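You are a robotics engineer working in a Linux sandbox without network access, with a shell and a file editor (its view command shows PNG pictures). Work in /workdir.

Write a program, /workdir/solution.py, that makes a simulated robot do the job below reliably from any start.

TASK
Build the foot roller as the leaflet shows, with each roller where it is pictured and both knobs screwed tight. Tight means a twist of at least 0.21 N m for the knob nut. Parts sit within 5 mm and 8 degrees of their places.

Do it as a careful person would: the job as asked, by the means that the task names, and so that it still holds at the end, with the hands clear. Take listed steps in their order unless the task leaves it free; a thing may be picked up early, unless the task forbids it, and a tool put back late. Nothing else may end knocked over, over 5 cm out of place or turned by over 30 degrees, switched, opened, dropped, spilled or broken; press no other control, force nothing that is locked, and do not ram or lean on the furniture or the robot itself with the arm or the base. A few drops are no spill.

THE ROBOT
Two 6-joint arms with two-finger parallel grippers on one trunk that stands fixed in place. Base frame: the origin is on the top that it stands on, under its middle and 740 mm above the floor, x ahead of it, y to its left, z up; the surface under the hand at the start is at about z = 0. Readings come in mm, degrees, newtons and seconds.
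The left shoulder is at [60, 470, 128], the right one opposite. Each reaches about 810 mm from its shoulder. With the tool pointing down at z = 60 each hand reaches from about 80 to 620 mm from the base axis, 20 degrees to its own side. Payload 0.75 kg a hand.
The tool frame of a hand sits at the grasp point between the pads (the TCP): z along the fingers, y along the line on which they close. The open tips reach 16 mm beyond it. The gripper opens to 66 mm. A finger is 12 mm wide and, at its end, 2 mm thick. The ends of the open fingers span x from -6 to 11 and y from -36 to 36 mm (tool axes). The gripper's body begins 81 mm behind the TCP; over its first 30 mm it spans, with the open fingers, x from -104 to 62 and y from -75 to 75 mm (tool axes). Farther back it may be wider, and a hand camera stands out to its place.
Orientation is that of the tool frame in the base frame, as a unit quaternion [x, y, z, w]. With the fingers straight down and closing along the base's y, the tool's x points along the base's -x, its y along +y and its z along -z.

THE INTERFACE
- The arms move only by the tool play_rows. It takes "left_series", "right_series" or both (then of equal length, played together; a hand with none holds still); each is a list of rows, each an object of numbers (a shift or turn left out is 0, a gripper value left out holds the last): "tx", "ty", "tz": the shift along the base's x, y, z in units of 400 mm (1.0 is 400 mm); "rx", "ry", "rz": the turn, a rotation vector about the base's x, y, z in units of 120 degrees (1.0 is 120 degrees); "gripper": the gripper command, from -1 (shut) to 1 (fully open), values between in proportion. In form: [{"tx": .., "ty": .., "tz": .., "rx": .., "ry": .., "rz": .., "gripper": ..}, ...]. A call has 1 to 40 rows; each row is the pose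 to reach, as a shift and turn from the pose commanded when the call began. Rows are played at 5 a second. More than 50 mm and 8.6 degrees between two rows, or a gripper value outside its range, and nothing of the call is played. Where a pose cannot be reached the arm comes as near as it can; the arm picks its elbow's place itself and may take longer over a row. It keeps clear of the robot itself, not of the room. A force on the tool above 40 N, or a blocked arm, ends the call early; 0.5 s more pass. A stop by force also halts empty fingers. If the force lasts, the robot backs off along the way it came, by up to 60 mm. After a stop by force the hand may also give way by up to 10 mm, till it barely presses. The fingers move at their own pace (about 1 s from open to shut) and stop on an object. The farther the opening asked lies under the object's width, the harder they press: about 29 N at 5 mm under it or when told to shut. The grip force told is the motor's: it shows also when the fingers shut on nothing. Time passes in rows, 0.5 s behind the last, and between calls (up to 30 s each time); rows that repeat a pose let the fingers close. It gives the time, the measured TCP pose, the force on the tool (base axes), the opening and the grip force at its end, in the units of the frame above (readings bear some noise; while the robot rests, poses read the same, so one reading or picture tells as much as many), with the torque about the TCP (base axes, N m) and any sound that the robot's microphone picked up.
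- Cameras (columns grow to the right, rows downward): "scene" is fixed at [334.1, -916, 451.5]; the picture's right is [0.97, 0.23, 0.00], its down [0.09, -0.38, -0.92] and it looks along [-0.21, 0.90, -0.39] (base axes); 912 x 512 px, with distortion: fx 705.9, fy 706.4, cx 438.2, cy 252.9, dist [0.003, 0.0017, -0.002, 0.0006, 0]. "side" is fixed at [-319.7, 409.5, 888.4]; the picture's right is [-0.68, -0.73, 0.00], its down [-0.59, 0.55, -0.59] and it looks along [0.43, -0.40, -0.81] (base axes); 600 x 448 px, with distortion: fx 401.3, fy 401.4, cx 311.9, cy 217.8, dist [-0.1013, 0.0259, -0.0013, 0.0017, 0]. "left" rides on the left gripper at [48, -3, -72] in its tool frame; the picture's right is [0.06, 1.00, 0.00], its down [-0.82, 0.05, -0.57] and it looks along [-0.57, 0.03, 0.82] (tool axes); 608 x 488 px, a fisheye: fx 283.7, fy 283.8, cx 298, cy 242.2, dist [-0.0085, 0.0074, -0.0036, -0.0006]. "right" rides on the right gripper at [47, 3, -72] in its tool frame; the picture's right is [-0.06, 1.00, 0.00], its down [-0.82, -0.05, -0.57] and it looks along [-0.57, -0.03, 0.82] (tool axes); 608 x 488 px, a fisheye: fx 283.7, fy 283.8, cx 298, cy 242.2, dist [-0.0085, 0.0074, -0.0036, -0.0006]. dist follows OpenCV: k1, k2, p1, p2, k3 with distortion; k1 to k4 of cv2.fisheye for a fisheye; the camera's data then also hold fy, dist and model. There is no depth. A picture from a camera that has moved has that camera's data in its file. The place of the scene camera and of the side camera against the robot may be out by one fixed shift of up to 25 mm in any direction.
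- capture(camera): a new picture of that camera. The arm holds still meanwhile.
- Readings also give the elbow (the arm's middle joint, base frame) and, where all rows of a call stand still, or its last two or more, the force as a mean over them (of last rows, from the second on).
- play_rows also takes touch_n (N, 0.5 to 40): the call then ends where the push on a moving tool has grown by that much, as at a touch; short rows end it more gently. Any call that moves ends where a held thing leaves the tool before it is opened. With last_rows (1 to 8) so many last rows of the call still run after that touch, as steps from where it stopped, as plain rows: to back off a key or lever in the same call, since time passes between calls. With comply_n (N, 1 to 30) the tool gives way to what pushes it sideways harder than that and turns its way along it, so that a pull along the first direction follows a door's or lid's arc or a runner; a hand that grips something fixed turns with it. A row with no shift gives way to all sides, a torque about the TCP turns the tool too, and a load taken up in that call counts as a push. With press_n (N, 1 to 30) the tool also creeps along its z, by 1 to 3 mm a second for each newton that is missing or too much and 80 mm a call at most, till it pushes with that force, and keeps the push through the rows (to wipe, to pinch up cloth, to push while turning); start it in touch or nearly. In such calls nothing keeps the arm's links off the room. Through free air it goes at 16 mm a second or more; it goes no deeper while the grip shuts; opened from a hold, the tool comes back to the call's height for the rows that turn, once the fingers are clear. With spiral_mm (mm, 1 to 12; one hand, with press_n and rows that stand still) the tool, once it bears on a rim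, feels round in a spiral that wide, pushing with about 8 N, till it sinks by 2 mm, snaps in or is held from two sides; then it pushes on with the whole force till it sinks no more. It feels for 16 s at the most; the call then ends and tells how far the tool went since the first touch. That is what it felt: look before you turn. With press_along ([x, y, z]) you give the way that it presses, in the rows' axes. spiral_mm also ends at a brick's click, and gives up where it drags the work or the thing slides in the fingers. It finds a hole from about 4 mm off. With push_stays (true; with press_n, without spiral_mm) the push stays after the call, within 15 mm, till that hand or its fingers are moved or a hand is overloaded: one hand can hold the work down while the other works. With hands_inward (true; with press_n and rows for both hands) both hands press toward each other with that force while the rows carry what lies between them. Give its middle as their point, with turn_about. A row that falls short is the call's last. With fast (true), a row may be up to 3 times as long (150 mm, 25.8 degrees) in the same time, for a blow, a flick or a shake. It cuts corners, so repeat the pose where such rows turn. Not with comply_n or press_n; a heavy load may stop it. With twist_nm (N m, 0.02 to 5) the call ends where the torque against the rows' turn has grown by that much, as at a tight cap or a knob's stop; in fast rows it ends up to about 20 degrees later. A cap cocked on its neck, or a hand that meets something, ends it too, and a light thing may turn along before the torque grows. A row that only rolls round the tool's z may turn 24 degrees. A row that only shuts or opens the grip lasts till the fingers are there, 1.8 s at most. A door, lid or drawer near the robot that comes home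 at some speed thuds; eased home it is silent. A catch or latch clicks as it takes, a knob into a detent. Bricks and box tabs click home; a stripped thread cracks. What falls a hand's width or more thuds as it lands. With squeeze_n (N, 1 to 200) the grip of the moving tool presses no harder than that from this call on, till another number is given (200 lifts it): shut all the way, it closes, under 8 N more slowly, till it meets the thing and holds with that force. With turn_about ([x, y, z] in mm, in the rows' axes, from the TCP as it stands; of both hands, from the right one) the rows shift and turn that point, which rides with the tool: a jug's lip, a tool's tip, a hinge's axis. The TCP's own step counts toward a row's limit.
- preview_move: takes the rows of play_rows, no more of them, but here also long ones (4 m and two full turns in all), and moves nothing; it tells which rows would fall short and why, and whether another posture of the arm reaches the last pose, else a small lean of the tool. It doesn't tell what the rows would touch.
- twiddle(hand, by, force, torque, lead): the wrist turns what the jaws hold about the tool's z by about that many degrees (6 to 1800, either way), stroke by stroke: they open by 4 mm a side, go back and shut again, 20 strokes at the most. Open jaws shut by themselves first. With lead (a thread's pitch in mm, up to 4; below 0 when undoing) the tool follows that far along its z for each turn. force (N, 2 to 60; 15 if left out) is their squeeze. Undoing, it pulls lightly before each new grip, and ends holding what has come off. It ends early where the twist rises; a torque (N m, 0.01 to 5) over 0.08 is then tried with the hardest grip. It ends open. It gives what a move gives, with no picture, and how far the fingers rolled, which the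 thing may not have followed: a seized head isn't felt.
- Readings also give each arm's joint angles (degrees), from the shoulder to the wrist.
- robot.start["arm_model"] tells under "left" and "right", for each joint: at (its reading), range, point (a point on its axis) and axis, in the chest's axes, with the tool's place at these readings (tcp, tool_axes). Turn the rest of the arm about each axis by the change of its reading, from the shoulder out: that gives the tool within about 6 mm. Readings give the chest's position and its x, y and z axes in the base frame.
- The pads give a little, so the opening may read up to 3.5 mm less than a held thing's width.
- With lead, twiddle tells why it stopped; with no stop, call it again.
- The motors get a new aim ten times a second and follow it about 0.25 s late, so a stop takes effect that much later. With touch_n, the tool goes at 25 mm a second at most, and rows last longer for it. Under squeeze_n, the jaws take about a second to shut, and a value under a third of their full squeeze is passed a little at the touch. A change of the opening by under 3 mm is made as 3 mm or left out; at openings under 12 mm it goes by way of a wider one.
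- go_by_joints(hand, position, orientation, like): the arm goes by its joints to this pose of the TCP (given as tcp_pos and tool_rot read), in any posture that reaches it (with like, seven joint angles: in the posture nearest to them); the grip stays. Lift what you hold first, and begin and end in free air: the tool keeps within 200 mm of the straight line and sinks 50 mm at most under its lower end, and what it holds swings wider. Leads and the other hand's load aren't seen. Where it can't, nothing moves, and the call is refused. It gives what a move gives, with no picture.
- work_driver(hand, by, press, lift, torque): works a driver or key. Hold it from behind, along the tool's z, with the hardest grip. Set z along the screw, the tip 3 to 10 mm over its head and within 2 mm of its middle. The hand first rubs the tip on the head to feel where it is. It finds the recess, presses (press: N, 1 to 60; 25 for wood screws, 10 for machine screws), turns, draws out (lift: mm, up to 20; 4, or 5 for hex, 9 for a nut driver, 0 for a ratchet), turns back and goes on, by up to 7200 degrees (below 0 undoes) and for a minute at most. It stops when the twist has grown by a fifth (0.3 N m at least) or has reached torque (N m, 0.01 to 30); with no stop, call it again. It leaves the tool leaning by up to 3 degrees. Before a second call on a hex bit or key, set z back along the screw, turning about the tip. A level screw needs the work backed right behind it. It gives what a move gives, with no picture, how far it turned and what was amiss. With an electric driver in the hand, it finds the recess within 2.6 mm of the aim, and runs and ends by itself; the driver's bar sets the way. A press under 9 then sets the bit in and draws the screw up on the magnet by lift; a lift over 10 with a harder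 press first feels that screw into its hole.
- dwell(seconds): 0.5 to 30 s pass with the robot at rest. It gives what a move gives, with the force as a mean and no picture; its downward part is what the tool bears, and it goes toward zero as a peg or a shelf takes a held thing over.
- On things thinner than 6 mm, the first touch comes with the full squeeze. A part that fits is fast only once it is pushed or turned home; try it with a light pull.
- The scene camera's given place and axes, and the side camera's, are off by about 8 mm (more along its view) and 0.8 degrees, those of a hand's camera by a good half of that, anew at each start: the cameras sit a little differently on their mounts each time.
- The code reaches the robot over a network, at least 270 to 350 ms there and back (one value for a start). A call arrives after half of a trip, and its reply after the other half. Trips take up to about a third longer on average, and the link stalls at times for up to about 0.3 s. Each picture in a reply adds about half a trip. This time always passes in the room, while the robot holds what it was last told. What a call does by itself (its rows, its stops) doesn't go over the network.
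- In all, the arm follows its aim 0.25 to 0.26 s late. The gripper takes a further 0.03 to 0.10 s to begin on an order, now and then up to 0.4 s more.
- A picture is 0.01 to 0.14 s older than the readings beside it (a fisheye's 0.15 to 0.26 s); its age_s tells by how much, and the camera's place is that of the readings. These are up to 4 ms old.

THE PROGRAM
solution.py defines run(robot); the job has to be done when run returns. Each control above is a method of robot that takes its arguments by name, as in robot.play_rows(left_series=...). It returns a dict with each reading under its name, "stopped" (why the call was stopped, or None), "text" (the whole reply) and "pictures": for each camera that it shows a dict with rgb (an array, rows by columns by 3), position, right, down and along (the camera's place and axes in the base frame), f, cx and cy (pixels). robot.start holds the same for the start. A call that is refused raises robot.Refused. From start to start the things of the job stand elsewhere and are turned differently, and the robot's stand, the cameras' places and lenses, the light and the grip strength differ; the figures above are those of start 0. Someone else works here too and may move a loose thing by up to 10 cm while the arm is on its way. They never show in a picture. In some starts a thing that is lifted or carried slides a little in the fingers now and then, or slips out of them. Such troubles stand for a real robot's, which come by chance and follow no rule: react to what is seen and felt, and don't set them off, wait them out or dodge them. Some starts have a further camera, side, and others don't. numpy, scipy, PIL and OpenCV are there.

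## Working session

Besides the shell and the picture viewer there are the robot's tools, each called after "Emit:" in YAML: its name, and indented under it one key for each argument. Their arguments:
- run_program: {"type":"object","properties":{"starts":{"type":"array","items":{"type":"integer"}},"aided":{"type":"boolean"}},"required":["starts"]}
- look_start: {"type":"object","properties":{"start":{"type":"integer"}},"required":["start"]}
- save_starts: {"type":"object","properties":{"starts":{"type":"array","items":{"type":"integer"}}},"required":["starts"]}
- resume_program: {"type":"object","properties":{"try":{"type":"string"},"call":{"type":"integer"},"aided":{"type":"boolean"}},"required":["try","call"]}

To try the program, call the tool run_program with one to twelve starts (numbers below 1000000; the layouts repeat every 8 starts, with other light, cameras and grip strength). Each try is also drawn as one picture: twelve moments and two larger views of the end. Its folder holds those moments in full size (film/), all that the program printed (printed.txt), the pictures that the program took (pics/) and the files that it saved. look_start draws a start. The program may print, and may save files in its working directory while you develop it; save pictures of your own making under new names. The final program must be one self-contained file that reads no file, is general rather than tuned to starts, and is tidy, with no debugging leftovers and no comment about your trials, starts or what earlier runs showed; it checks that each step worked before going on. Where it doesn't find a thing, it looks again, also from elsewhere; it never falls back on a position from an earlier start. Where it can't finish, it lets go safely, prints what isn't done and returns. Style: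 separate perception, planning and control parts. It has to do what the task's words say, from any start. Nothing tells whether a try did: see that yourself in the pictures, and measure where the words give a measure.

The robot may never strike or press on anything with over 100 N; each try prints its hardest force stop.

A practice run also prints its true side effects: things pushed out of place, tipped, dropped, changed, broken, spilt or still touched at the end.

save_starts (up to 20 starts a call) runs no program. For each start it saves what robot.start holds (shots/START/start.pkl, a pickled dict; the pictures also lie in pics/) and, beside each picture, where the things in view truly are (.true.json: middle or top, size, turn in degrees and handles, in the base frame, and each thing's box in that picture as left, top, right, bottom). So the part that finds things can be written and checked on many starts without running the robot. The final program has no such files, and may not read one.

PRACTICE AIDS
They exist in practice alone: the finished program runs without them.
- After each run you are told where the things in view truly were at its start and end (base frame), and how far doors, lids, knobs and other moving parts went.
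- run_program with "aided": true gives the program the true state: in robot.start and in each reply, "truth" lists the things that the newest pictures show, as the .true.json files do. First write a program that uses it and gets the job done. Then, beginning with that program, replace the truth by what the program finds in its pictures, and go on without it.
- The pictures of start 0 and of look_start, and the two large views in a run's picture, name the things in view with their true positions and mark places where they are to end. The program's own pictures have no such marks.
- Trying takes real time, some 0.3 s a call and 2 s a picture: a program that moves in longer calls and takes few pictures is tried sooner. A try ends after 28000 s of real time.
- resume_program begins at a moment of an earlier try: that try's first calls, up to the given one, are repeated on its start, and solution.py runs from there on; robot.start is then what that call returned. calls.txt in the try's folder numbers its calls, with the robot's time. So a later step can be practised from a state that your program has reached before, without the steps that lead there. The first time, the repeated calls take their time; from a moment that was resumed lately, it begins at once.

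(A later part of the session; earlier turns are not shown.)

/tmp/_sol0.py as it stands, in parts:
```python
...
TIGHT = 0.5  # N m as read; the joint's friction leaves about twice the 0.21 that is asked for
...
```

```bash
cd /workdir; cat > dev/sum.sh <<'E'
for r in /workdir/runs/$1*; do echo "== $(basename $r)"; grep -h "TROUBLE\|CRASH\|Error\|END\|TIGHT\|LOSE\|heard\|FAIL\|PUT_DOWN\|PUSH\|STOCK \[(" $r/out.txt | cut -c1-${2:-170} | head -${3:-14}; done
E
sh dev/sum.sh 017
```

```text
== 017_start16
#553 1141s  TIGHT 0.51
#700 1429s  TIGHT 0.50
#711 1455s END 16 cpu 75
== 017_start17
#71 182s  PUT_DOWN
#90 226s  PUT_DOWN
#262 565s TROUBLE the knobbed roller was not gripped
#636 1297s  TIGHT 0.57
#651 1324s    track knob nut FAIL 0.08/82 [ 226.7 -199.4   -0.0   90.3    0.0] d [ 1.1 -0.4 -0.0] err[61.7  6.6 -0.3] ttilt 0 tyaw -76
#651 1324s TROUBLE the knob nut is not where it was
#667 1367s   STOCK [('knob nut', array([ 167.2, -202.0,   -0.3,   16.2,    0.0]), 'err[ 2.2  4.0 -0.6] ttilt 0 tyaw -76')] missing []
#819 1653s  TIGHT 0.54
#830 1678s END 16 cpu 78
== 017_start18
#68 178s  PUT_DOWN
#568 1158s  TIGHT 0.53
#720 1448s  TIGHT 0.50
#731 1473s END 16 cpu 74
== 017_start19
#571 1176s  TIGHT 0.53
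#722 1469s  TIGHT 0.50
#733 1496s END 16 cpu 72
== 017_start20
#69 177s  PUT_DOWN
#586 1186s  TIGHT 0.50
#735 1462s  TIGHT 0.50
#746 1486s END 16 cpu 76
== 017_start21
#386 838s TROUBLE the top cheek slipped out of the fingers
#403 882s   STOCK [('top cheek', array([ -0.4, 232.4,   1.3,  74.8,   0.0]), 'err[1.6 1.4 1.3] ttilt 0 tyaw 75')] missing []
#559 1196s  TIGHT 0.50
#715 1500s  TIGHT 0.55
#726 1526s END 16 cpu 76
== 017_start22
#338 721s    track_held knobbed roller FAIL 0.00/0 [194.6  19.0  86.5  74.4   0.5] d [0.0 0.0 0.0] err[ 4.5 -2.1  1.0] ttilt 1 tyaw -70
#554 1162s  TIGHT 0.57
#709 1462s  TIGHT 0.54
#721 1490s END 16 cpu 70
== 017_start23
#201 418s TROUBLE the knobbed roller slipped out of the fingers
#218 458s   STOCK [('knobbed roller', array([ 291.7, -107.7,   20.5,   82.4,   90.0]), 'err[ 8.4 -0.3  1.5] ttilt 90 tyaw -9')] missing []
#384 795s  PUT_DOWN
#449 934s    track top cheek FAIL 0.09/215 [ 256.6 -279.9    2.1  -93.5    0.0] d [-6.9  0.1 -0.0] err[ 1.6 89.1  2.1] ttilt 0 tyaw -93
#449 934s TROUBLE the top cheek is not where it was
#464 979s   STOCK [('top cheek', array([ 264.6, -368.9,    2.2,  -92.9,    0.0]), 'err[9.6 0.1 2.2] ttilt 0 tyaw -93')] missing []
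#630 1294s  TIGHT 0.53
#777 1576s  TIGHT 0.50
#788 1601s END 16 cpu 79
```

```bash
cd /workdir; ls; ls src dev runs | head -150; wc -l src/*.py
```

```text
dev
pics
runs
shots
solution.py
src
src_016
start0
dev:
S.py
build.py
colours.py
ed.py
err0.pkl
err4.pkl
evalfind.py
evalframe.py
evalheld.py
evalmoved.py
evalplan.py
evalrelay.py
evalseat.py
exp_guard.py
exp_head.py
fit0.py
fit1.py
fr0.py
fr1.py
fr2.py
guard.py
kin0.py
lib0.py
mont.py
plot.py
resume.py
scenes
sfm0.py
sum.sh
t_cal.py
t_intr.py
wrap.py
x_nut1.py
x_nut2.py

runs:
002_start0
003_start0
003_start4
004_start10
004_start13
004_start2
004_start5
005_start0
006_start0
007_start0
008_start0
009_start0
009_start1
009_start12
009_start13
009_start14
009_start15
009_start2
009_start3
010_start0
010_start3
011_start0
011_start3
012_start0
013_start0
013_start1
013_start3
013_start5
014_start3
015_start3
016_start3
017_start16
017_start17
017_start18
017_start19
017_start20
017_start21
017_start22
017_start23

src:
a_geometry.py
b_parts.py
c_camera.py
d_calib.py
e_fit.py
f_find.py
g_scene.py
h_plan.py
i_choose.py
m_arm.py
p_job.py
   211 src/a_geometry.py
   176 src/b_parts.py
   101 src/c_camera.py
   129 src/d_calib.py
   186 src/e_fit.py
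   135 src/f_find.py
   181 src/g_scene.py
   142 src/h_plan.py
   305 src/i_choose.py
   179 src/m_arm.py
   448 src/p_job.py
  2193 total
```

```bash
cd /workdir; cat src/a_geometry.py src/b_parts.py src/c_camera.py
```

```text
"""Builds the foot roller: axles, rollers, top cheek and knob nuts, in the leaflet's order.

Lengths are in mm and angles in degrees.  Poses are 4 x 4 matrices in the base frame.
"""
import itertools
from collections import Counter
from contextlib import contextmanager
from dataclasses import dataclass, replace
from functools import cached_property

import cv2
import numpy as np
from scipy import ndimage, sparse
from scipy.sparse.csgraph import connected_components, dijkstra
from scipy.spatial.transform import Rotation

# ======================================================================================
# Geometry
# ======================================================================================

UP = np.array([0.0, 0.0, 1.0])
inv = np.linalg.inv
norm = np.linalg.norm


def shift(x, y, z):
    pose = np.eye(4)
    pose[:3, 3] = x, y, z
    return pose


def turn(axis, angle):
    """Turn about the x, y or z axis (0, 1 or 2)."""
    c, s = np.cos(np.radians(angle)), np.sin(np.radians(angle))
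    i, j = (axis + 1) % 3, (axis + 2) % 3
    pose = np.eye(4)
    pose[i, i], pose[i, j], pose[j, i], pose[j, j] = c, -s, s, c
    return pose


def from_vector(v):
    """Pose from a shift and a rotation vector."""
    pose = shift(*v[:3])
    pose[:3, :3] = cv2.Rodrigues(np.radians(np.asarray(v[3:6], float)))[0]
    return pose


def difference(a, b):
    """Shift and rotation vector, in base axes, that lead from pose a to pose b."""
    spin = Rotation.from_matrix(b[:3, :3] @ a[:3, :3].T).as_rotvec(degrees=True)
    return np.r_[b[:3, 3] - a[:3, 3], spin]


def moved(pose, v):
    """The pose after a shift and a turn about its own origin, both in base axes."""
    out = from_vector(v)
    out[:3, :3] = out[:3, :3] @ pose[:3, :3]
    out[:3, 3] += pose[:3, 3]
    return out


def raised(pose, height):
    return shift(0, 0, height) @ pose


def apply(pose, points):
    return np.asarray(points, float) @ pose[:3, :3].T + pose[:3, 3]


def unit(v):
    v = np.asarray(v, float)
    return v / (norm(v, axis=-1, keepdims=True) + 1e-12)


def wrap(angle, period=360.0):
    return (angle + period / 2) % period - period / 2


def heading(v):
    return np.degrees(np.arctan2(v[1], v[0]))


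def angle_between(a, b):
    return np.degrees(np.arccos(np.clip(unit(a) @ unit(b), -1, 1)))


def standing(x, y, yaw=0.0, z=0.0):
    return shift(x, y, z) @ turn(2, yaw)


def swing(a, b):
    """Rotation vector of the shortest turn that takes direction a to direction b."""
    return unit(np.cross(a, b)) * angle_between(a, b)


# ======================================================================================
# Arm kinematics
# ======================================================================================

HANDS = ("left", "right")
UPPER_ARM, ELBOW_OFFSET, FOREARM, HAND_LENGTH = 300.0, 60.0, 300.0, 199.8
JOINT_AXES = (2, 1, 1, 0, 1, 2)
JOINT_LOW = np.array([-172.0, -100.0, 16.0, -170.0, -102.0, -172.0])
JOINT_HIGH = np.array([172.0, 67.0, 175.0, 170.0, 123.5, 172.0])


class Kinematics:
    """One arm, as its readings describe it and as it truly is.

    The errors are a small shift and turn before each of the six joints and before the camera.
    """

    def __init__(self, hand, shoulder):
        self.hand, self.shoulder = hand, np.asarray(shoulder, float)
        self.mount, self.camera_bias = np.eye(4), np.zeros(3)
        self.links = [shift(*shoulder), np.eye(4), shift(ELBOW_OFFSET, 0, UPPER_ARM) @ turn(1, -90),
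                      shift(FOREARM, 0, 0), np.eye(4), turn(1, 90)]
        self.spread = np.tile([0.4, 0.4, 0.4, 0.12, 0.12, 0.12], (7, 1))
        self.spread[0] = 2.0, 2.0, 0.4, 0.25, 0.25, 0.25
        self.spread[range(6), np.add(JOINT_AXES, 3)] = 1.5, 0.7, 0.7, 3.5, 2.5, 4.0
        self.spread[6] = 6.0, 6.0, 6.0, 0.35, 0.35, 0.35
        self.set_errors(np.zeros((7, 6)))

    def fit_mount(self, tools, cameras):
        """From pairs of stated poses: the camera's place on the tool, and its fixed shift in the base."""
        tools, cameras = np.array(tools), np.array(cameras)
        slopes = np.concatenate([np.c_[tool[:3, :3], np.eye(3)] for tool in tools])
        shifts = np.linalg.lstsq(slopes, (cameras - tools)[:, :3, 3].ravel(), rcond=None)[0]
        self.mount, self.camera_bias = shift(*shifts[:3]), shifts[3:]
        self.mount[:3, :3] = Rotation.from_matrix((inv(tools) @ cameras)[:, :3, :3]).mean().as_matrix()
        self.set_errors(self.errors)

    def set_errors(self, errors):
        self.errors = errors
        self.true_links = [link @ from_vector(e) for link, e in zip(self.links, errors)]
        self.true_mount = self.mount @ from_vector(errors[6])

    @staticmethod
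    def _chain(links, q):
        pose, joints = np.eye(4), []
        for link, axis, angle in zip(links, JOINT_AXES, q):
            joints.append(pose @ link)
            pose = joints[-1] @ turn(axis, angle)
        return joints, pose @ shift(0, 0, HAND_LENGTH)

    def read_tool(self, q):
        return self._chain(self.links, q)[1]

    def tool(self, q):
        return self._chain(self.true_links, q)[1]

    def camera(self, q):
        return self.tool(q) @ self.true_mount

    def frames(self, q):
        """True poses of the six joints and of the camera."""
        joints, tool = self._chain(self.true_links, q)
        return joints + [tool @ self.true_mount]

    def jacobian(self, q, point):
        """Shift of a point that rides on the tool, and the tool's turn, per degree of each joint."""
        joints = self.frames(q)[:6]
        axes = np.array([f[:3, a] for f, a in zip(joints, JOINT_AXES)])
        levers = point - np.array([f[:3, 3] for f in joints])
        return np.c_[np.radians(np.cross(axes, levers)), axes].T

    def error_jacobian(self, q):
        """Shift and turn of the camera per unit of each error."""
        frames = self.frames(q)
        out = np.zeros((6, 7, 6))
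        for k, f in enumerate(frames):
            out[:3, k, :3] = out[3:, k, 3:] = f[:3, :3]
            out[:3, k, 3:] = np.radians(np.cross(f[:3, :3].T, frames[6][:3, 3] - f[:3, 3])).T
        return out.reshape(6, -1)

    def read_joints(self, pose):
        """Joint angles at which the tool reads as this pose; None if it is out of reach."""
        wrist = pose[:3, 3] - HAND_LENGTH * pose[:3, 2] - self.shoulder
        span, upper = norm(wrist), np.hypot(UPPER_ARM, ELBOW_OFFSET)
        if not 20 < span < upper + FOREARM:
            return None
        bend = np.arctan2(ELBOW_OFFSET, UPPER_ARM)
        lift = np.arccos((upper ** 2 + span ** 2 - FOREARM ** 2) / (2 * upper * span))
        fold = np.arccos((upper ** 2 + FOREARM ** 2 - span ** 2) / (2 * upper * FOREARM))
        arm = np.degrees([np.arctan2(wrist[1], wrist[0]),
                          np.arctan2(norm(wrist[:2]), wrist[2]) - lift - bend, np.pi - fold + bend])
        rest = (turn(2, arm[0]) @ turn(1, arm[1] + arm[2] - 90)).T @ pose
        roll = heading([-rest[2, 2], rest[1, 2]])
        pitch = np.degrees(np.arccos(np.clip(rest[0, 2], -1, 1)))
        rest = (turn(0, roll) @ turn(1, pitch + 90)).T @ rest
        return np.r_[arm, roll, pitch, heading(rest[:2, 0])]

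    def joints(self, pose, rounds=3):
        """Joint angles that truly put the tool at this pose; None if it is out of reach."""
        offsets = self.errors[range(6), np.add(JOINT_AXES, 3)]
        aim = pose
        for k in range(rounds):
            q = self.read_joints(aim)
            if q is None:
                return None
            q = q - offsets
            if k < rounds - 1:
                aim = aim @ inv(self.tool(q)) @ pose
        return q


def pointing_down(point, yaw, lean=0.0, roll=0.0):
    """Tool pose with the camera looking toward yaw and the fingers leaning that way by lean."""
    return shift(*point) @ turn(2, yaw) @ turn(0, roll) @ turn(1, 180 - lean)


# ======================================================================================
# The kit and its leaflet
# ======================================================================================


@dataclass(frozen=True)
class Piece:
    """A convex solid: a core rectangle, grown by a radius, between two heights."""

    radius: float
    low: float
    high: float
    centre: tuple = (0.0, 0.0)
    core: tuple = (0.0, 0.0)
    colour: str = "steel"
    bevel: float = 0.0
    rough: float = 0.1
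    corners: int = 32

    @cached_property
    def points(self):
        angles = (np.arange(self.corners) + 0.5) * 2 * np.pi / self.corners
        ring = np.c_[np.cos(angles), np.sin(angles)]
        levels = ((self.bevel, self.low), (0, self.low + self.bevel),
                  (0, self.high - self.bevel), (self.bevel, self.high))
        return np.concatenate([np.c_[self.centre + np.sign(ring) * self.core + ring * (self.radius - cut),
                                     np.full(len(ring), z)] for cut, z in levels])


@dataclass(frozen=True)
class Hole:
    """The countersunk mouth of a hole, facing up (1) or down (-1)."""

    centre: tuple
    radius: float
    mouth: float
    facing: int = 1


@dataclass(frozen=True, eq=False)
class Kind:
    """A kind of thing: its width in the grip, and the turns (axis, angle) that it may fall over by."""

    name: str
    pieces: tuple
    holes: tuple = ()
    width: float = 0.0
    tumbles: tuple = ()

    @property
    def height(self):
        return max(piece.high for piece in self.pieces)

    @property
    def colour(self):
        return self.pieces[0].colour


@dataclass(eq=False)
class Thing:
    """A thing in the room.  Its origin is the middle of its foot as it stands upright."""

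    kind: Kind
    pose: np.ndarray
    carrier: "Thing" = None

    @property
    def foot(self):
        return self.pose[:3, 3]

    @property
    def axis(self):
        return self.pose[:3, 2]

    @property
    def middle(self):
        return self.foot + self.axis * self.kind.height / 2

    @property
    def top(self):
        return self.foot + self.axis * self.kind.height

    @property
    def core(self):
        """The middle of its main piece."""
        return apply(self.pose, self.kind.pieces[0].points.mean(0))

    @property
    def heights(self):
        return np.concatenate([apply(self.pose, piece.points)[:, 2] for piece in self.kind.pieces])

    @property
    def crown(self):
        return self.heights.max()

    @property
    def upright(self):
        return self.axis[2] > 0.95


def roller(name, colour, height, radius, rough):
    return Kind(name, (Piece(radius, 0, height, colour=colour, bevel=2.7, rough=rough),),
                (Hole((0, 0, height), 6.55, 8.1), Hole((0, 0, 0), 6.55, 8.1, -1)), 37.0, ((1, 90),))


# In the axes of the frame and of the cheek, the green label faces -y and x runs from left to right.
SOCKETS = ((-51.8, 8.7), (0.0, 8.7), (51.8, 8.7))
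STUDS = ((-96.7, -6.1), (96.7, -6.1))
RACK_SOCKETS = ((-46.0, 0.0), (0.0, 0.0), (46.0, 0.0))
SOCKET_FLOOR, BOARD_TOP, SHOULDER, STUD_TOP = 5.0, 20.0, 131.0, 163.0
THREAD_START, CHEEK_TOP = 157.0, SHOULDER + BOARD_TOP

BOARD = Piece(10.7, 0, BOARD_TOP, core=(103.9, 13.2), colour="wood", bevel=0.8)
FRAME = Kind("frame", (BOARD, *(Piece(6, BOARD_TOP, SHOULDER, at, bevel=0.5) for at in STUDS),
                       *(Piece(3, SHOULDER, STUD_TOP, at, bevel=0.7) for at in STUDS)),
             tuple(Hole((*at, BOARD_TOP), 6.3, 8.0) for at in SOCKETS))
CHEEK = Kind("top cheek", (BOARD,), (*(Hole((*at, BOARD_TOP), 3.3, 5.3) for at in STUDS),
                                     *(Hole((*at, 0), 3.3, 5.3, -1) for at in STUDS),
                                     *(Hole((*at, 0), 6.3, 8.0, -1) for at in SOCKETS)),
             48.0, ((0, 180), (0, 90), (0, -90)))
RACK = Kind("rack", (Piece(4, 0, 28, core=(66, 20), colour="yellow", bevel=1.0),))
AXLE = Kind("axle", (Piece(6, 0, 136, bevel=2.0),), (), 12.0, ((1, 90),))
NUT = Kind("knob nut", (Piece(16.5, 12, 25.4, colour="grey", bevel=2.2, rough=0.5, corners=6),
                        Piece(8.25, 0, 12, colour="grey")), (), 30.0, ((1, 180), (1, 90), (1, 64)))
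RIBBED = roller("ribbed roller", "wood", 27, 18.6, 0.4)
KNOBBED = roller("knobbed roller", "brown", 27, 17.9, 0.9)
LONG = roller("long roller", "red", 54, 18.3, 0.4)
ROLLERS = (RIBBED, KNOBBED, LONG)
ROUND = (*ROLLERS, AXLE)  # alike from all sides and either way up
STANDS = (FRAME, RACK)
LEAFLET = Kind("leaflet", (Piece(0.5, -1, 0, (0, 149), (209.5, 148.5), rough=0.5, corners=4),))
LEAFLET_SLOPE = 60.0
KIT = {FRAME: 1, RACK: 1, CHEEK: 1, AXLE: 3, RIBBED: 4, KNOBBED: 4, LONG: 2, NUT: 2}

# Steps 3 to 6 of the leaflet: which roller goes on which axle (left, middle, right).
ROLLER_STEPS = (((0, RIBBED), (1, LONG), (2, KNOBBED)), ((0, KNOBBED), (2, RIBBED)),
                ((0, RIBBED), (1, LONG), (2, KNOBBED)), ((0, KNOBBED), (2, RIBBED)))


class Solids:
    """The pieces of several things, for asking about distances and lines of sight."""

    def __init__(self, things):
        pairs = [(thing, piece) for thing in things for piece in thing.kind.pieces]
        self.frames = np.array([inv(t.pose @ shift(*p.centre, (p.low + p.high) / 2)) for t, p in pairs])
        self.core = np.array([p.core for _, p in pairs])[:, None]
        self.radius = np.array([p.radius for _, p in pairs])[:, None]
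        self.half = np.array([(p.high - p.low) / 2 for _, p in pairs])[:, None]

    def _local(self, points):
        return points @ self.frames[:, :3, :3].transpose(0, 2, 1) + self.frames[:, None, :3, 3]

    def distance(self, points):
        """Each point's distance from the nearest piece; below zero inside one."""
        local = np.abs(self._local(points))
        flat = np.maximum(local[..., :2] - self.core, 0)
        side, over = np.hypot(flat[..., 0], flat[..., 1]) - self.radius, local[..., 2] - self.half
        return (np.hypot(np.maximum(side, 0), np.maximum(over, 0))
                + np.minimum(np.maximum(side, over), 0)).min(0)

    def hide(self, points, eye, margin):
        """For each piece, grown by a margin, the points that it hides from the eye."""
        start = self._local(points)
        way = self._local(eye[None]) - start + 1e-9
        radius = self.radius + margin
        box = np.concatenate([self.core + radius[..., None], self.half[..., None] + margin], axis=-1)
        one, two = (-box - start) / way, (box - start) / way
        enter, leave = np.minimum(one, two).max(-1).clip(0), np.maximum(one, two).min(-1).clip(None, 1)
        nearest = np.clip(-(start * way)[..., :2].sum(-1) / (way ** 2)[..., :2].sum(-1), enter, leave)
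        inside = False
        for share in (nearest, (enter + leave) / 2):
            flat = np.abs(start + way * share[..., None])[..., :2] - self.core
            inside = inside | (norm(np.maximum(flat, 0), axis=-1) < radius)
        return inside & (enter < leave)


# ======================================================================================
# Perception: pictures
# ======================================================================================

# A finger as two convex parts, each given by sections (z, least x, most x, thickness) in tool axes.
FINGER = (((16, -6, 6, 2), (-45, -20, 23.5, 19)), ((-45, -22, 23.5, 45), (-81, -22, 26, 45)))
FIELD_OF_VIEW = 58.5


def silhouette(points, eye):
    """The corners, in order, of the outline of a convex set of points as seen from the eye."""
    rays = unit(points - eye)
    middle = unit(rays.max(0) + rays.min(0))
    side = unit(np.cross(middle, np.eye(3)[np.abs(middle).argmin()]))
    flat = rays @ np.c_[side, np.cross(middle, side)] / np.maximum(rays @ middle, 0.02)[:, None]
    return points[cv2.convexHull(flat.astype(np.float32), returnPoints=False)[:, 0]]


def disc(radius):
    return cv2.getStructuringElement(cv2.MORPH_ELLIPSE, (2 * radius + 1,) * 2)


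class View:
    """A picture from a hand camera, with the arm's joint angles at which it was taken."""

    def __init__(self, picture, kinematics, opening):
        self.rgb = np.ascontiguousarray(picture["rgb"])
        self.focal = np.array([picture["f"], picture["fy"]])
        self.centre = np.array([picture["cx"], picture["cy"]])
        self.lens = np.r_[np.asarray(picture["dist"], float)[::-1], 1.0]
        self.hand, self.kinematics, self.opening = kinematics.hand, kinematics, opening
        tool = shift(*-kinematics.camera_bias) @ stated_camera(picture) @ inv(kinematics.mount)
        self.q = kinematics.read_joints(tool)
        self.update()

    def update(self):
        self.pose = self.kinematics.camera(self.q)
        self.tool = self.kinematics.tool(self.q)
        vars(self).pop("free", None)

    @cached_property
    def free(self):
        """Mask of the pixels that show the room rather than the fingers or the lens's rim."""
        mask = np.zeros(self.rgb.shape[:2], np.uint8)
        radius = int(np.radians(FIELD_OF_VIEW) * self.focal[0])
        cv2.circle(mask, self.centre.astype(int), radius, 1, -1)
        mask[:2] = mask[:, :2] = mask[:, -2:] = mask[-50:] = 0
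        for side, sections in itertools.product((-1, 1), FINGER):
            corners = [(x, side * (self.opening / 2 + y), z)
                       for z, *span, thick in sections for x in span for y in (0, thick)]
            corners = silhouette(apply(self.tool, corners), self.eye)
            outline = np.linspace(corners, np.roll(corners, -1, axis=0), 8, axis=1).reshape(-1, 3)
            cv2.fillPoly(mask, [self.project(outline).round().astype(np.int32)], 0)
        return cv2.erode(mask, disc(3))

    @property
    def eye(self):
        return self.pose[:3, 3]

    def project_local(self, p):
        radius = np.hypot(p[..., 0], p[..., 1]) + 1e-12
        angle = np.arctan2(radius, p[..., 2])
        scale = angle * np.polyval(self.lens, np.minimum(angle, 1.5) ** 2) / radius
        return p[..., :2] * scale[..., None] * self.focal + self.centre

    def project(self, points):
        return self.project_local((np.asarray(points, float) - self.eye) @ self.pose[:3, :3])

    def local_rays(self, pixels):
        flat = (np.asarray(pixels, float) - self.centre) / self.focal
        angle = bent = norm(flat, axis=-1, keepdims=True) + 1e-12
        for _ in range(5):
            angle = bent / np.polyval(self.lens, angle ** 2)
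        return np.concatenate([flat / bent * np.sin(angle), np.cos(angle)], axis=-1)

    def rays(self, pixels):
        return self.local_rays(pixels) @ self.pose[:3, :3].T

    def on_level(self, pixels, z):
        """Where the rays through these pixels meet the level plane at height z."""
        rays = self.rays(pixels)
        return self.eye + rays * (z - self.eye[2]) / np.minimum(rays[..., 2:], -1e-3)


def stated_camera(picture):
    left, _, right = np.linalg.svd(np.array([picture[k] for k in ("right", "down", "along")]).T)
    pose = shift(*picture["position"])
    pose[:3, :3] = left @ right
    return pose


def stated_tool(reply, hand):
    pose = shift(*reply[hand + "_tcp_pos"])
    pose[:3, :3] = Rotation.from_quat(reply[hand + "_tool_rot"]).as_matrix()
    return pose


def make_kinematics(start, hand):
    return Kinematics(hand, np.add(start["arm_model"][hand]["point"][1], np.round(start["chest position"])))
```

```bash
cd /workdir; cat src/d_calib.py src/e_fit.py src/f_find.py
```

```text
# ======================================================================================
# Perception: calibration of both arms from their own pictures
# ======================================================================================


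class Calibration:
    """Fits the arms' errors so that picture features seen from many poses meet in space."""

    PIXEL_NOISE = 0.35

    def __init__(self, kinematics):
        self.kinematics = kinematics
        self.sift = cv2.SIFT_create(1500, contrastThreshold=0.015, enable_precise_upscale=True)
        self.views, self.features, self.matches = [], [], {}

    def add(self, view):
        grey = cv2.cvtColor(view.rgb, cv2.COLOR_RGB2GRAY)
        free = cv2.erode(view.free, disc(10))
        keys, codes = self.sift.detectAndCompute(grey, free)
        small = [k for k, key in enumerate(keys) if key.size < 12]
        if len(small) < 30:
            return
        pixels = np.array([keys[k].pt for k in small])
        codes = np.sqrt(codes[small] / codes[small].sum(1, keepdims=True))
        self.views.append(view)
        self.features.append((pixels, view.local_rays(pixels), codes))
        last = len(self.views) - 1
        for other in range(last):
            self._match(last, other)

    def _match(self, i, j):
        likeness = self.features[i][2] @ self.features[j][2].T
        rows, best = np.arange(len(likeness)), likeness.argmax(1)
        mutual, first = likeness.argmax(0)[best] == rows, likeness[rows, best]
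        likeness[rows, best] = 0
        a = np.flatnonzero(mutual & (1 - first < 0.62 * (1 - likeness.max(1))))
        if len(a) >= 8:
            self.matches[i, j] = a, best[a]

    def _pair_misses(self, i, j, a, b):
        """How far, in pixels, matched rays are from meeting, and whether they meet in front."""
        one, two = self.views[i], self.views[j]
        u = self.features[i][1][a] @ one.pose[:3, :3].T
        v = self.features[j][1][b] @ two.pose[:3, :3].T
        base = unit(two.eye - one.eye)
        side_u, side_v = np.cross(base, u), np.cross(base, v)
        miss = np.abs((side_u * v).sum(1)) / np.hypot(norm(side_u, axis=1), norm(side_v, axis=1))
        spread = np.arccos(v @ base) - np.arccos(u @ base)
        return np.maximum(miss, -spread) * one.focal[0]

    def _tracks(self, gate, across):
        """Observations (view, point, ray) of features that at least three views share."""
        first = np.cumsum([0] + [len(f[0]) for f in self.features])
        pairs = [np.zeros((2, 0), int)]
        for (i, j), (a, b) in self.matches.items():
            if across or self.views[i].hand == self.views[j].hand:
                good = self._pair_misses(i, j, a, b) < gate
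                pairs.append(np.array([first[i] + a[good], first[j] + b[good]]))
        pairs = np.concatenate(pairs, axis=1)
        graph = sparse.coo_matrix((np.ones(pairs.shape[1]), pairs), (first[-1], first[-1]))
        label = connected_components(graph, directed=False)[1]
        view = np.repeat(np.arange(len(self.views)), np.diff(first))
        size = np.bincount(label)
        distinct = np.bincount(np.unique(label * len(self.views) + view) // len(self.views))
        keep = ((size >= 3) & (distinct == size))[label]
        rays = np.concatenate([f[1] for f in self.features])
        return view[keep], np.unique(label[keep], return_inverse=True)[1], rays[keep]

    def _step(self, view, point, local, trust, scale):
        """One Gauss-Newton step with the points eliminated; gives each observation's miss."""
        poses = np.array([v.pose for v in self.views])
        eyes, rays = poses[view, :3, 3], np.einsum("nij,nj->ni", poses[view, :3, :3], local)
        across = np.eye(3) - rays[:, :, None] * rays[:, None]
        gather = sparse.csr_matrix((np.ones(len(point)), (point, np.arange(len(point)))))
        focal, depth = self.views[0].focal[0], np.full(len(point), 400.0)
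        for _ in range(3):
            blocks = across * (trust / depth ** 2)[:, None, None]
            solid = inv((gather @ blocks.reshape(-1, 9)).reshape(-1, 3, 3) + 1e-16 * np.eye(3))
            places = np.einsum("nij,nj->ni", solid, gather @ np.einsum("nij,nj->ni", blocks, eyes))
            levers = places[point] - eyes
            ahead = (levers * rays).sum(1)
            depth = np.clip(ahead, 120, 5000)
            gaps = np.einsum("nij,nj->ni", across, levers)
            miss = np.where(ahead > 120, norm(gaps, axis=1) * focal / depth, 300.0)
            trust = 1 / (1 + (miss / scale) ** 2) ** 2
        count = self.kinematics[HANDS[0]].errors.size
        chain = np.zeros((len(self.views), 6, 2, count))
        for k, v in enumerate(self.views):
            chain[k, :, HANDS.index(v.hand)] = v.kinematics.error_jacobian(v.q)
        chain = chain.reshape(-1, 2 * count)
        spins = np.radians(np.cross(levers[:, None], np.eye(3))).transpose(0, 2, 1)
        slopes = across @ np.concatenate([np.broadcast_to(-np.eye(3), spins.shape), spins], axis=2)
        weight = (np.sqrt(trust) * focal / depth / max(self.PIXEL_NOISE, scale / 3))[:, None, None]
        rows = np.arange(len(point) + 1)
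        by_view = sparse.bsr_matrix((slopes * weight, view, rows), (3 * len(point), 6 * len(poses)))
        by_point = sparse.bsr_matrix((across * weight, point, rows))
        solid = (gather @ (across * weight ** 2).reshape(-1, 9)).reshape(-1, 3, 3)
        diagonal = np.arange(len(solid) + 1)
        soft = sparse.bsr_matrix((inv(solid + 1e-9 * np.eye(3)), diagonal[:-1], diagonal))
        mixed, gaps = by_view.T @ by_point, (gaps * weight[:, 0]).ravel()
        matrix = (by_view.T @ by_view - mixed @ soft @ mixed.T).toarray()
        pull = by_view.T @ gaps - mixed @ (soft @ (by_point.T @ gaps))
        # Each view may also lie a little beside what its readings tell.
        chain = np.c_[chain, np.eye(len(chain))]
        spread = np.concatenate([self.kinematics[h].spread.ravel() for h in HANDS]
                                + [[0.15, 0.15, 0.15, 0.02, 0.02, 0.02]] * len(poses))
        errors = np.concatenate([self.kinematics[h].errors.ravel() for h in HANDS]
                                + [np.zeros(6 * len(poses))])
        errors = errors - np.linalg.solve(chain.T @ matrix @ chain + np.diag(spread ** -2.0),
                                          chain.T @ pull + errors / spread ** 2)
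        for k, hand in enumerate(HANDS):
            self.kinematics[hand].set_errors(errors[k * count:(k + 1) * count].reshape(7, 6))
        for v in self.views:
            v.update()
        return miss, trust

    def solve(self):
        """Fit from coarse to fine; True if the rays of both cameras then meet well."""
        for gate, scales in ((45, (20, 14, 10, 7, 5)), (10, (5, 3, 2)), (2.5, (2, 1.5, 1.2, 1.2))):
            view, point, local = self._tracks(gate, across=gate < 20)
            if len(view) < 200:
                return False
            trust = np.ones(len(view))
            for scale in scales:
                miss, trust = self._step(view, point, local, trust, scale)
        hands = np.array([v.hand for v in self.views])[view]
        return all(np.sum(miss[hands == h] < 1) > max(300, 0.5 * np.sum(hands == h)) for h in HANDS)


# ======================================================================================
# Perception: fitting a thing's outline to pictures
# ======================================================================================

# Colours pale from shade to glare.  Each is given, at these levels of log(green), by log(red / green),
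# log(green / blue) and how common that level is for it; last comes the scatter of the two ratios.
LEVELS = (4.0, 4.7, 5.05, 5.3, 5.55)
COLOURS = {
    "table": ((-0.17, -0.19, -0.19, -0.19, -0.14), (0.05, 0.04, 0.03, 0.01, 0), (0.1, 0.7, 1, 1, 0.3), 0.047),
    "wood": ((0.24, 0.15, 0.13, 0.1, 0.02), (0.43, 0.29, 0.26, 0.22, 0.1), (0.1, 0.3, 0.6, 1, 2), 0.065),
    "yellow": ((0.33, 0.29, 0.25, 0.19, 0.1), (0.7, 0.65, 0.62, 0.56, 0.4), (0.2, 0.6, 1, 1, 0.3), 0.085),
    "brown": ((0.32, 0.33, 0.24, 0.14, 0.06), (0.25, 0.22, 0.15, 0.08, 0.03), (1, 1, 0.7, 0.2, 0.02), 0.075),
    "red": ((0.72, 0.66, 0.48, 0.31, 0.1), (0.35, 0.3, 0.17, 0.11, 0.05), (1, 1, 0.5, 0.2, 0.01), 0.09),
    "grey": ((-0.03, -0.01, 0, 0, 0), (0, -0.01, 0, 0, 0), (1, 1, 0.4, 0.05, 0.01), 0.05),
    "steel": ((0, 0, 0, 0, 0), (0, 0, 0.01, 0.01, 0), (0.02, 0.1, 0.6, 1, 1), 0.055)}


def likeness(rgb):
    """For each pixel, the share that each known colour has in explaining it."""
    red, green, blue = np.moveaxis(np.log(np.asarray(rgb, np.float32) + 8), -1, 0)
    shares = []
    for *curves, scatter in COLOURS.values():
        reddish, yellowish, common = (np.interp(green, LEVELS, curve) for curve in curves)
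        miss = (red - green - reddish) ** 2 + (green - blue - yellowish) ** 2
        shares.append(common / np.square(np.square(1 + miss / (6 * scatter ** 2))))
    return dict(zip(COLOURS, shares / np.sum(shares, axis=0)))


def sample(image, pixels):
    pixels = np.asarray(pixels, np.float32)
    grid = pixels.reshape(len(pixels), -1, 2)
    return cv2.remap(image, grid, None, cv2.INTER_LINEAR).reshape(pixels.shape[:-1] + image.shape[2:])


def outlines(thing, view):
    """Closed curves along which the picture should show edges: points, piece, colour, roughness."""
    for number, piece in enumerate(thing.kind.pieces):
        corners = silhouette(apply(thing.pose, piece.points), view.eye)
        dense = np.linspace(corners, np.roll(corners, -1, axis=0), 6, axis=1).reshape(-1, 3)
        run = np.r_[0, np.cumsum(norm(np.diff(view.project(dense), axis=0), axis=1))]
        stops = np.linspace(0, run[-1], int(np.clip(run[-1] / 3, 16, 260)), endpoint=False)
        yield np.array([np.interp(stops, run, c) for c in dense.T]).T, number, piece.colour, piece.rough
    eye = apply(inv(thing.pose), view.eye)
    if thing.kind is AXLE and norm(view.eye - thing.top) < 200:
        rod, angles = AXLE.pieces[0], np.radians(heading(eye) + np.linspace(-70, 70, 14))
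        arc = np.c_[np.cos(angles), np.sin(angles), np.ones(len(angles))]
        chamfer = np.r_[arc * (rod.radius, rod.radius, rod.high - rod.bevel),
                        arc[::-1] * (rod.radius - rod.bevel, rod.radius - rod.bevel, rod.high)]
        yield apply(thing.pose, chamfer), 0, rod.colour, rod.rough
    for hole in thing.kind.holes:
        sight = eye - hole.centre
        steep, scale = hole.facing * unit(sight)[2], view.focal[0] / norm(sight)
        radii = {hole.radius} if steep > 0.45 else set()
        if steep > 0.2 and (hole.mouth - hole.radius) * scale > 3.5:
            radii.add(hole.mouth)
        for radius in radii:
            count = int(np.clip(3 * radius * scale, 10, 50))
            angles = np.arange(count) * 2 * np.pi / count
            ring = np.c_[radius * np.cos(angles), radius * np.sin(angles),
                         np.full(count, 0.8 * hole.facing * (radius - hole.mouth))]
            yield apply(thing.pose, ring + hole.centre), 0, "hole", 0.15


class Edges:
    """The edges that one picture shows near a thing's expected outline."""

    def __init__(self, thing, view, others, frame, spread, reach):
        curves = list(outlines(thing, view))
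        sizes = [len(curve[0]) for curve in curves]
        points = np.concatenate([curve[0] for curve in curves])
        owners, colours, rough = (np.repeat([c[k] for c in curves], sizes) for k in (1, 2, 3))
        pixels, normals = view.project(points), []
        for loop in np.split(pixels, np.cumsum(sizes)[:-1]):
            normal = unit(np.roll(loop, -1, axis=0) - np.roll(loop, 1, axis=0))[:, ::-1] * (1, -1)
            normals.append(normal * np.sign(np.sum(normal * (loop - loop.mean(0)))))
        toward = unit(view.eye - points)
        hidden = Solids([thing]).hide(points + toward, view.eye, 0.0)
        hidden[owners, np.arange(len(owners))] = False
        seen = (sample(view.free, pixels) > 0) & ~hidden.any(0)
        if others is not None:
            seen &= ~others.hide(points + 2 * toward, view.eye, 0.6).any(0)
        self.count = seen.sum()
        if not self.count:
            return
        points, self.pixels, self.normals = points[seen], pixels[seen], np.concatenate(normals)[seen]
        local = apply(inv(frame), points)
        self.slopes = np.stack([((view.project(apply(frame @ from_vector(v), local)) - self.pixels)
                                 * self.normals).sum(1) * 100 for v in np.diag(spread) / 100], axis=1)
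        self.blur = np.hypot(0.7, rough[seen] * view.focal[0] / norm(points - view.eye, axis=1))
        width = int(np.clip(reach * norm(self.slopes, axis=1).max(), 0, 40) + 3 * self.blur.max()) + 5
        self._find(view, colours[seen], np.arange(-width, width + 1))

    def _find(self, view, colours, steps):
        """Along each normal, keep the likeliest edges: where they lie and what they are worth."""
        grid = self.pixels[:, None] + self.normals[:, None] * steps[:, None]
        along = self.normals[:, None, ::-1] * (1, -1)
        strips = np.mean([sample(view.rgb, grid + along * k) for k in range(-2, 3)], axis=0)
        change = ndimage.gaussian_filter1d(strips, 0.7, axis=1, order=1)
        change = norm(change @ [[0.33, 1.2, 0.0], [0.34, -1.2, 1.0], [0.33, 0.0, -1.0]], axis=-1)
        worth = change / (change + 0.018 * (ndimage.uniform_filter1d(strips.mean(-1), 5, axis=1) + 40))
        for colour, share in likeness(strips).items():
            mine = colours == colour
            if colour != "steel" and mine.any():
                inside, outside = np.roll(share[mine], 2, axis=1), np.roll(share[mine], -3, axis=1)
                worth[mine] *= (0.3 + 0.7 * inside) * (1 - 0.5 * outside)
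        before, after = np.roll(change, 1, axis=1), np.roll(change, -1, axis=1)
        worth *= (change > before) & (change >= after) & (sample(view.free, grid) > 0)
        worth[:, :2] = worth[:, -3:] = 0
        places = steps + np.clip((after - before) / (4 * change - 2 * before - 2 * after + 1e-6), -1, 1)
        best = np.argsort(-worth, axis=1)[:, :10]
        self.places, self.worth = (np.take_along_axis(a, best, axis=1) for a in (places, worth))


@dataclass
class Fit:
    """A fitted pose; support is the share of the outline that the pictures bear out."""

    pose: np.ndarray
    support: float = 0.0
    count: int = 0

    @property
    def evidence(self):
        return self.count * (self.support - 0.35)


def search(slopes, places, worth, blur):
    """The change of pose, in units of its spread, that lays most outline points on edges."""
    chance = np.random.default_rng(0)
    few = chance.permutation(len(slopes))[:350]
    slopes, places, worth, blur = slopes[few], places[few], worth[few], blur[few]
    steps, rows = np.arange(-100, 101, dtype=np.float32) / 2, np.arange(len(few))[:, None]

    def table(widening):
        gaps = (steps - places[..., None].astype(np.float32)) / np.hypot(blur, widening)[:, None, None]
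        return (worth[..., None] / (1 + gaps ** 2 / 2)).max(1)

    def scores(trials, values):
        columns = np.clip(2 * slopes @ trials.T + 100.5, 0, 200).astype(int)
        return values[rows, columns].sum(0) - 0.4 * (trials ** 2).sum(1)

    active = norm(slopes, axis=0) > 0
    leaders = np.zeros((1, 6))
    for scatter in (1.2, 0.45, 0.2):
        values = table(0.12 * scatter * norm(slopes, axis=1))
        trials = np.r_[leaders, leaders[chance.integers(len(leaders), size=700)]
                       + scatter * active * chance.normal(size=(700, 6))]
        leaders = trials[np.argsort(-scores(trials, values))[:12]]
    best, values = leaders[0], table(0.5)
    strengths, ways = np.linalg.eigh(slopes.T @ slopes)
    for way in list(ways.T[strengths > 1e-6][::-1]) * 2:
        trials = best + np.linspace(-1, 1, 61)[:, None] ** 3 * 2.5 * way
        best = trials[scores(trials, values).argmax()]
    return best


def fit(thing, views, spread, others=(), frame=None):
    """Lay a thing's outline on the pictures' edges.

    The spread tells how far it may be shifted along and turned about the axes of the frame, which
    by default are the base's, at the thing's middle.  The others may hide parts of it.
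    """
    frame = shift(*thing.middle) if frame is None else frame
    others = [other for other in others if other is not thing]
    others = Solids(others) if others else None
    spread, change, pose = np.asarray(spread, float), np.zeros(6), thing.pose
    for reach in (2.5, 0.3, 0.0):
        found = [Edges(replace(thing, pose=pose), view, others, frame @ shift(*(change * spread)[:3]),
                       spread, reach) for view in views]
        found = [edges for edges in found if edges.count]
        if sum(edges.count for edges in found) < 12:
            return Fit(thing.pose)
        slopes, places, worth, blur = (np.concatenate([getattr(edges, name) for edges in found])
                                       for name in ("slopes", "places", "worth", "blur"))
        step = search(slopes, places, worth, blur) if reach > 1 else np.zeros(6)
        for widening in (1.6, 1.3, 1.0, 1.0):
            gaps = places - (slopes @ step)[:, None]
            near = worth * np.exp(-0.25 * (gaps / (widening * blur[:, None])) ** 2)
            weight = near * worth / (near.sum(1, keepdims=True) + 0.15) / (1.5 * blur[:, None]) ** 2
            step += np.linalg.solve(slopes.T * weight.sum(1) @ slopes + np.eye(6),
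                                    slopes.T @ (weight * gaps).sum(1) - change - step)
        change += step
        pose = frame @ from_vector(change * spread) @ inv(frame) @ thing.pose
    return Fit(pose, near.max(1).mean(), len(near))


# ======================================================================================
# Perception: finding things on the table
# ======================================================================================

CELL = 3.0
WELL_SEEN = 0.47


def best_views(views, point, count):
    """The nearest views that have this point in free sight."""
    views = [v for v in views if sample(v.free, v.project(point)[None])[0]]
    return sorted(views, key=lambda v: norm(v.eye - point))[:count]


def resting(kind, axis=0, angle=0.0):
    """Pose of a thing that lies on the table, turned so, with its middle over the origin."""
    if kind is LEAFLET:
        return raised(turn(0, LEAFLET_SLOPE), 6)
    pose = turn(axis, angle) @ shift(0, 0, -kind.height / 2)
    return raised(pose, -Thing(kind, pose).heights.min())


def colour_share(thing, views, others):
    """How much of a thing's main piece has its colour in the pictures; nan if it is out of sight."""
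    piece = thing.kind.pieces[0]
    middle = piece.points.mean(0)
    points = apply(thing.pose, middle + (piece.points - middle) * 0.7)
    others = [other for other in others if other is not thing]
    shares = []
    for view in views:
        pixels = view.project(points)
        seen = sample(view.free, pixels) > 0
        if others:
            seen &= ~Solids(others).hide(points, view.eye, -1.0).any(0)
        colours = likeness(sample(view.rgb, pixels))
        shares.extend((1 - colours["table"] if piece.colour == "steel" else colours[piece.colour])[seen])
    return np.mean(shares) if len(shares) > len(points) / 4 else np.nan


def label_lead(board, views):
    """How much greener a board is where its label should be than on its other side."""
    sides = []
    for side in (-1, 1):
        points = apply(board.pose, [(x, 24 * side, 10) for x in (0, -12, -6, 12, -45, -35, 35, 45)])
        facing = [v for v in views if side * unit(v.eye - points[0]) @ board.pose[:3, 1] > 0.2]
        drops = []
        for view in best_views(facing, points[0], 5):
            red, green, _ = np.log(sample(view.rgb, view.project(points)).T + 8.0)
            drops.append(np.median((red - green)[4:]) - np.median((red - green)[:4]))
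        sides.append(np.clip(np.median(drops) / 0.2, 0, 1) if drops else 0.5)
    return sides[0] - sides[1]


class Overhead:
    """The table from above, pieced together from several views."""

    def __init__(self, views):
        self.views, self.levels = views, {}
        self.grid = np.stack(np.meshgrid(np.arange(-260, 560, CELL), np.arange(-620, 620, CELL),
                                         indexing="ij"), axis=-1).astype(np.float32)

    def colours(self, z):
        """Likeness maps of the median colour on a level plane near height z."""
        z = min((4, 22, 46), key=lambda level: abs(level - z))
        if z not in self.levels:
            points = np.dstack([self.grid, np.full(self.grid.shape[:2], z)])
            stack = np.full((len(self.views),) + points.shape, 255, np.uint8)
            count = np.zeros(points.shape[:2], int)
            for layer, view in zip(stack, self.views):
                pixels = view.project(points)
                seen = (sample(view.free, pixels) > 0) & (norm(points - view.eye, axis=2) < 1.8 * view.eye[2])
                layer[seen] = sample(view.rgb, pixels)[seen]
                count += seen
            median = np.take_along_axis(np.sort(stack, axis=0), count[None, ..., None] // 2, axis=0)[0]
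            self.levels[z] = {name: share * (count > 0) for name, share in likeness(median).items()}
        return self.levels[z]

    def guesses(self, kind, rest, count, taken, around=None):
        """Poses at which a patch of the kind's colour has the shape of its main piece."""
        piece = kind.pieces[0]
        corners = apply(rest, piece.points)
        level = 7.5 if kind is LEAFLET else corners[:, 2].mean()
        share = self.colours(1.7 * level)[piece.colour].astype(np.float32)
        size = int(norm(corners[:, :2], axis=1).max() / CELL) + 5
        patch = np.dstack([*np.mgrid[-size:size + 1, -size:size + 1] * CELL, np.full((2 * size + 1,) * 2, level)])
        is_round = piece.core == (0, 0) and abs(rest[2, 2]) > 0.9
        yaws = [0.0] if is_round else np.linspace(0, 180, 6 + size // 2, endpoint=False)
        scores = []
        for yaw in yaws:
            solid = Solids([Thing(Kind("", (piece,)), turn(2, yaw) @ rest)])
            distance = solid.distance(patch.reshape(-1, 3)).reshape(patch.shape[:2])
            inside, ring = distance < 1.5, (distance > 5) & (distance < 11)
            scores.append(cv2.filter2D(share, -1, inside / inside.sum() - ring / ring.sum()))
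        best = np.max(scores, axis=0)
        peaks = np.argwhere((best == ndimage.maximum_filter(best, 9)) & (best > 0.12))
        poses = []
        for i, j in sorted(peaks, key=lambda peak: -best[tuple(peak)]):
            spot = np.r_[self.grid[i, j], level]
            if len(poses) == count:
                break
            if ((around is None or norm(spot[:2] - around[0][:2]) < around[1])
                    and not (taken and Solids(taken).distance(spot[None])[0] < 4)):
                poses.append(standing(*spot[:2], yaws[np.argmax([s[i, j] for s in scores])]))
        flips = (0,) if is_round or kind in (*ROUND, RACK) else (0, 180)
        return [pose @ turn(2, flip) @ rest for pose in poses for flip in flips]

    def find(self, kinds, known, fallen=False):
        """Things of these kinds that are not known yet, the best borne out first."""
        found = []
        for kind, wanted in kinds.items():
            for tumble in ((0, 0),) * (kind is not AXLE) + kind.tumbles * fallen:
                for pose in self.guesses(kind, resting(kind, *tumble), wanted + 3, known):
                    thing = Thing(kind, pose)
                    found.append((self.confirm(thing, known), thing))
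        chosen = []
        for support, thing in sorted(found, key=lambda pair: -pair[0]):
            if (support > WELL_SEEN and sum(t.kind is thing.kind for t in chosen) < kinds[thing.kind]
                    and not (chosen and Solids(chosen).distance(thing.core[None])[0] < 8)):
                chosen.append(thing)
        return chosen

    def confirm(self, thing, known):
        """Fit a guessed thing to the views that show it best; gives the support."""
        views = best_views(self.views, thing.core, 7)
        spin = np.degrees(6 / norm(thing.kind.pieces[0].points, axis=1).max())
        if thing.kind in ROUND and thing.upright:
            spin = 0.0
        for share in (1.0, 0.4):
            result = fit(thing, views, np.multiply((4, 4, 1.2, 0, 0, spin), share), known)
            thing.pose = result.pose
        if result.count < 30 or not colour_share(thing, views, known) > 0.35:
            return 0.0
        return result.support + (0.1 * label_lead(thing, self.views) if thing.kind in (FRAME, CHEEK) else 0)
```

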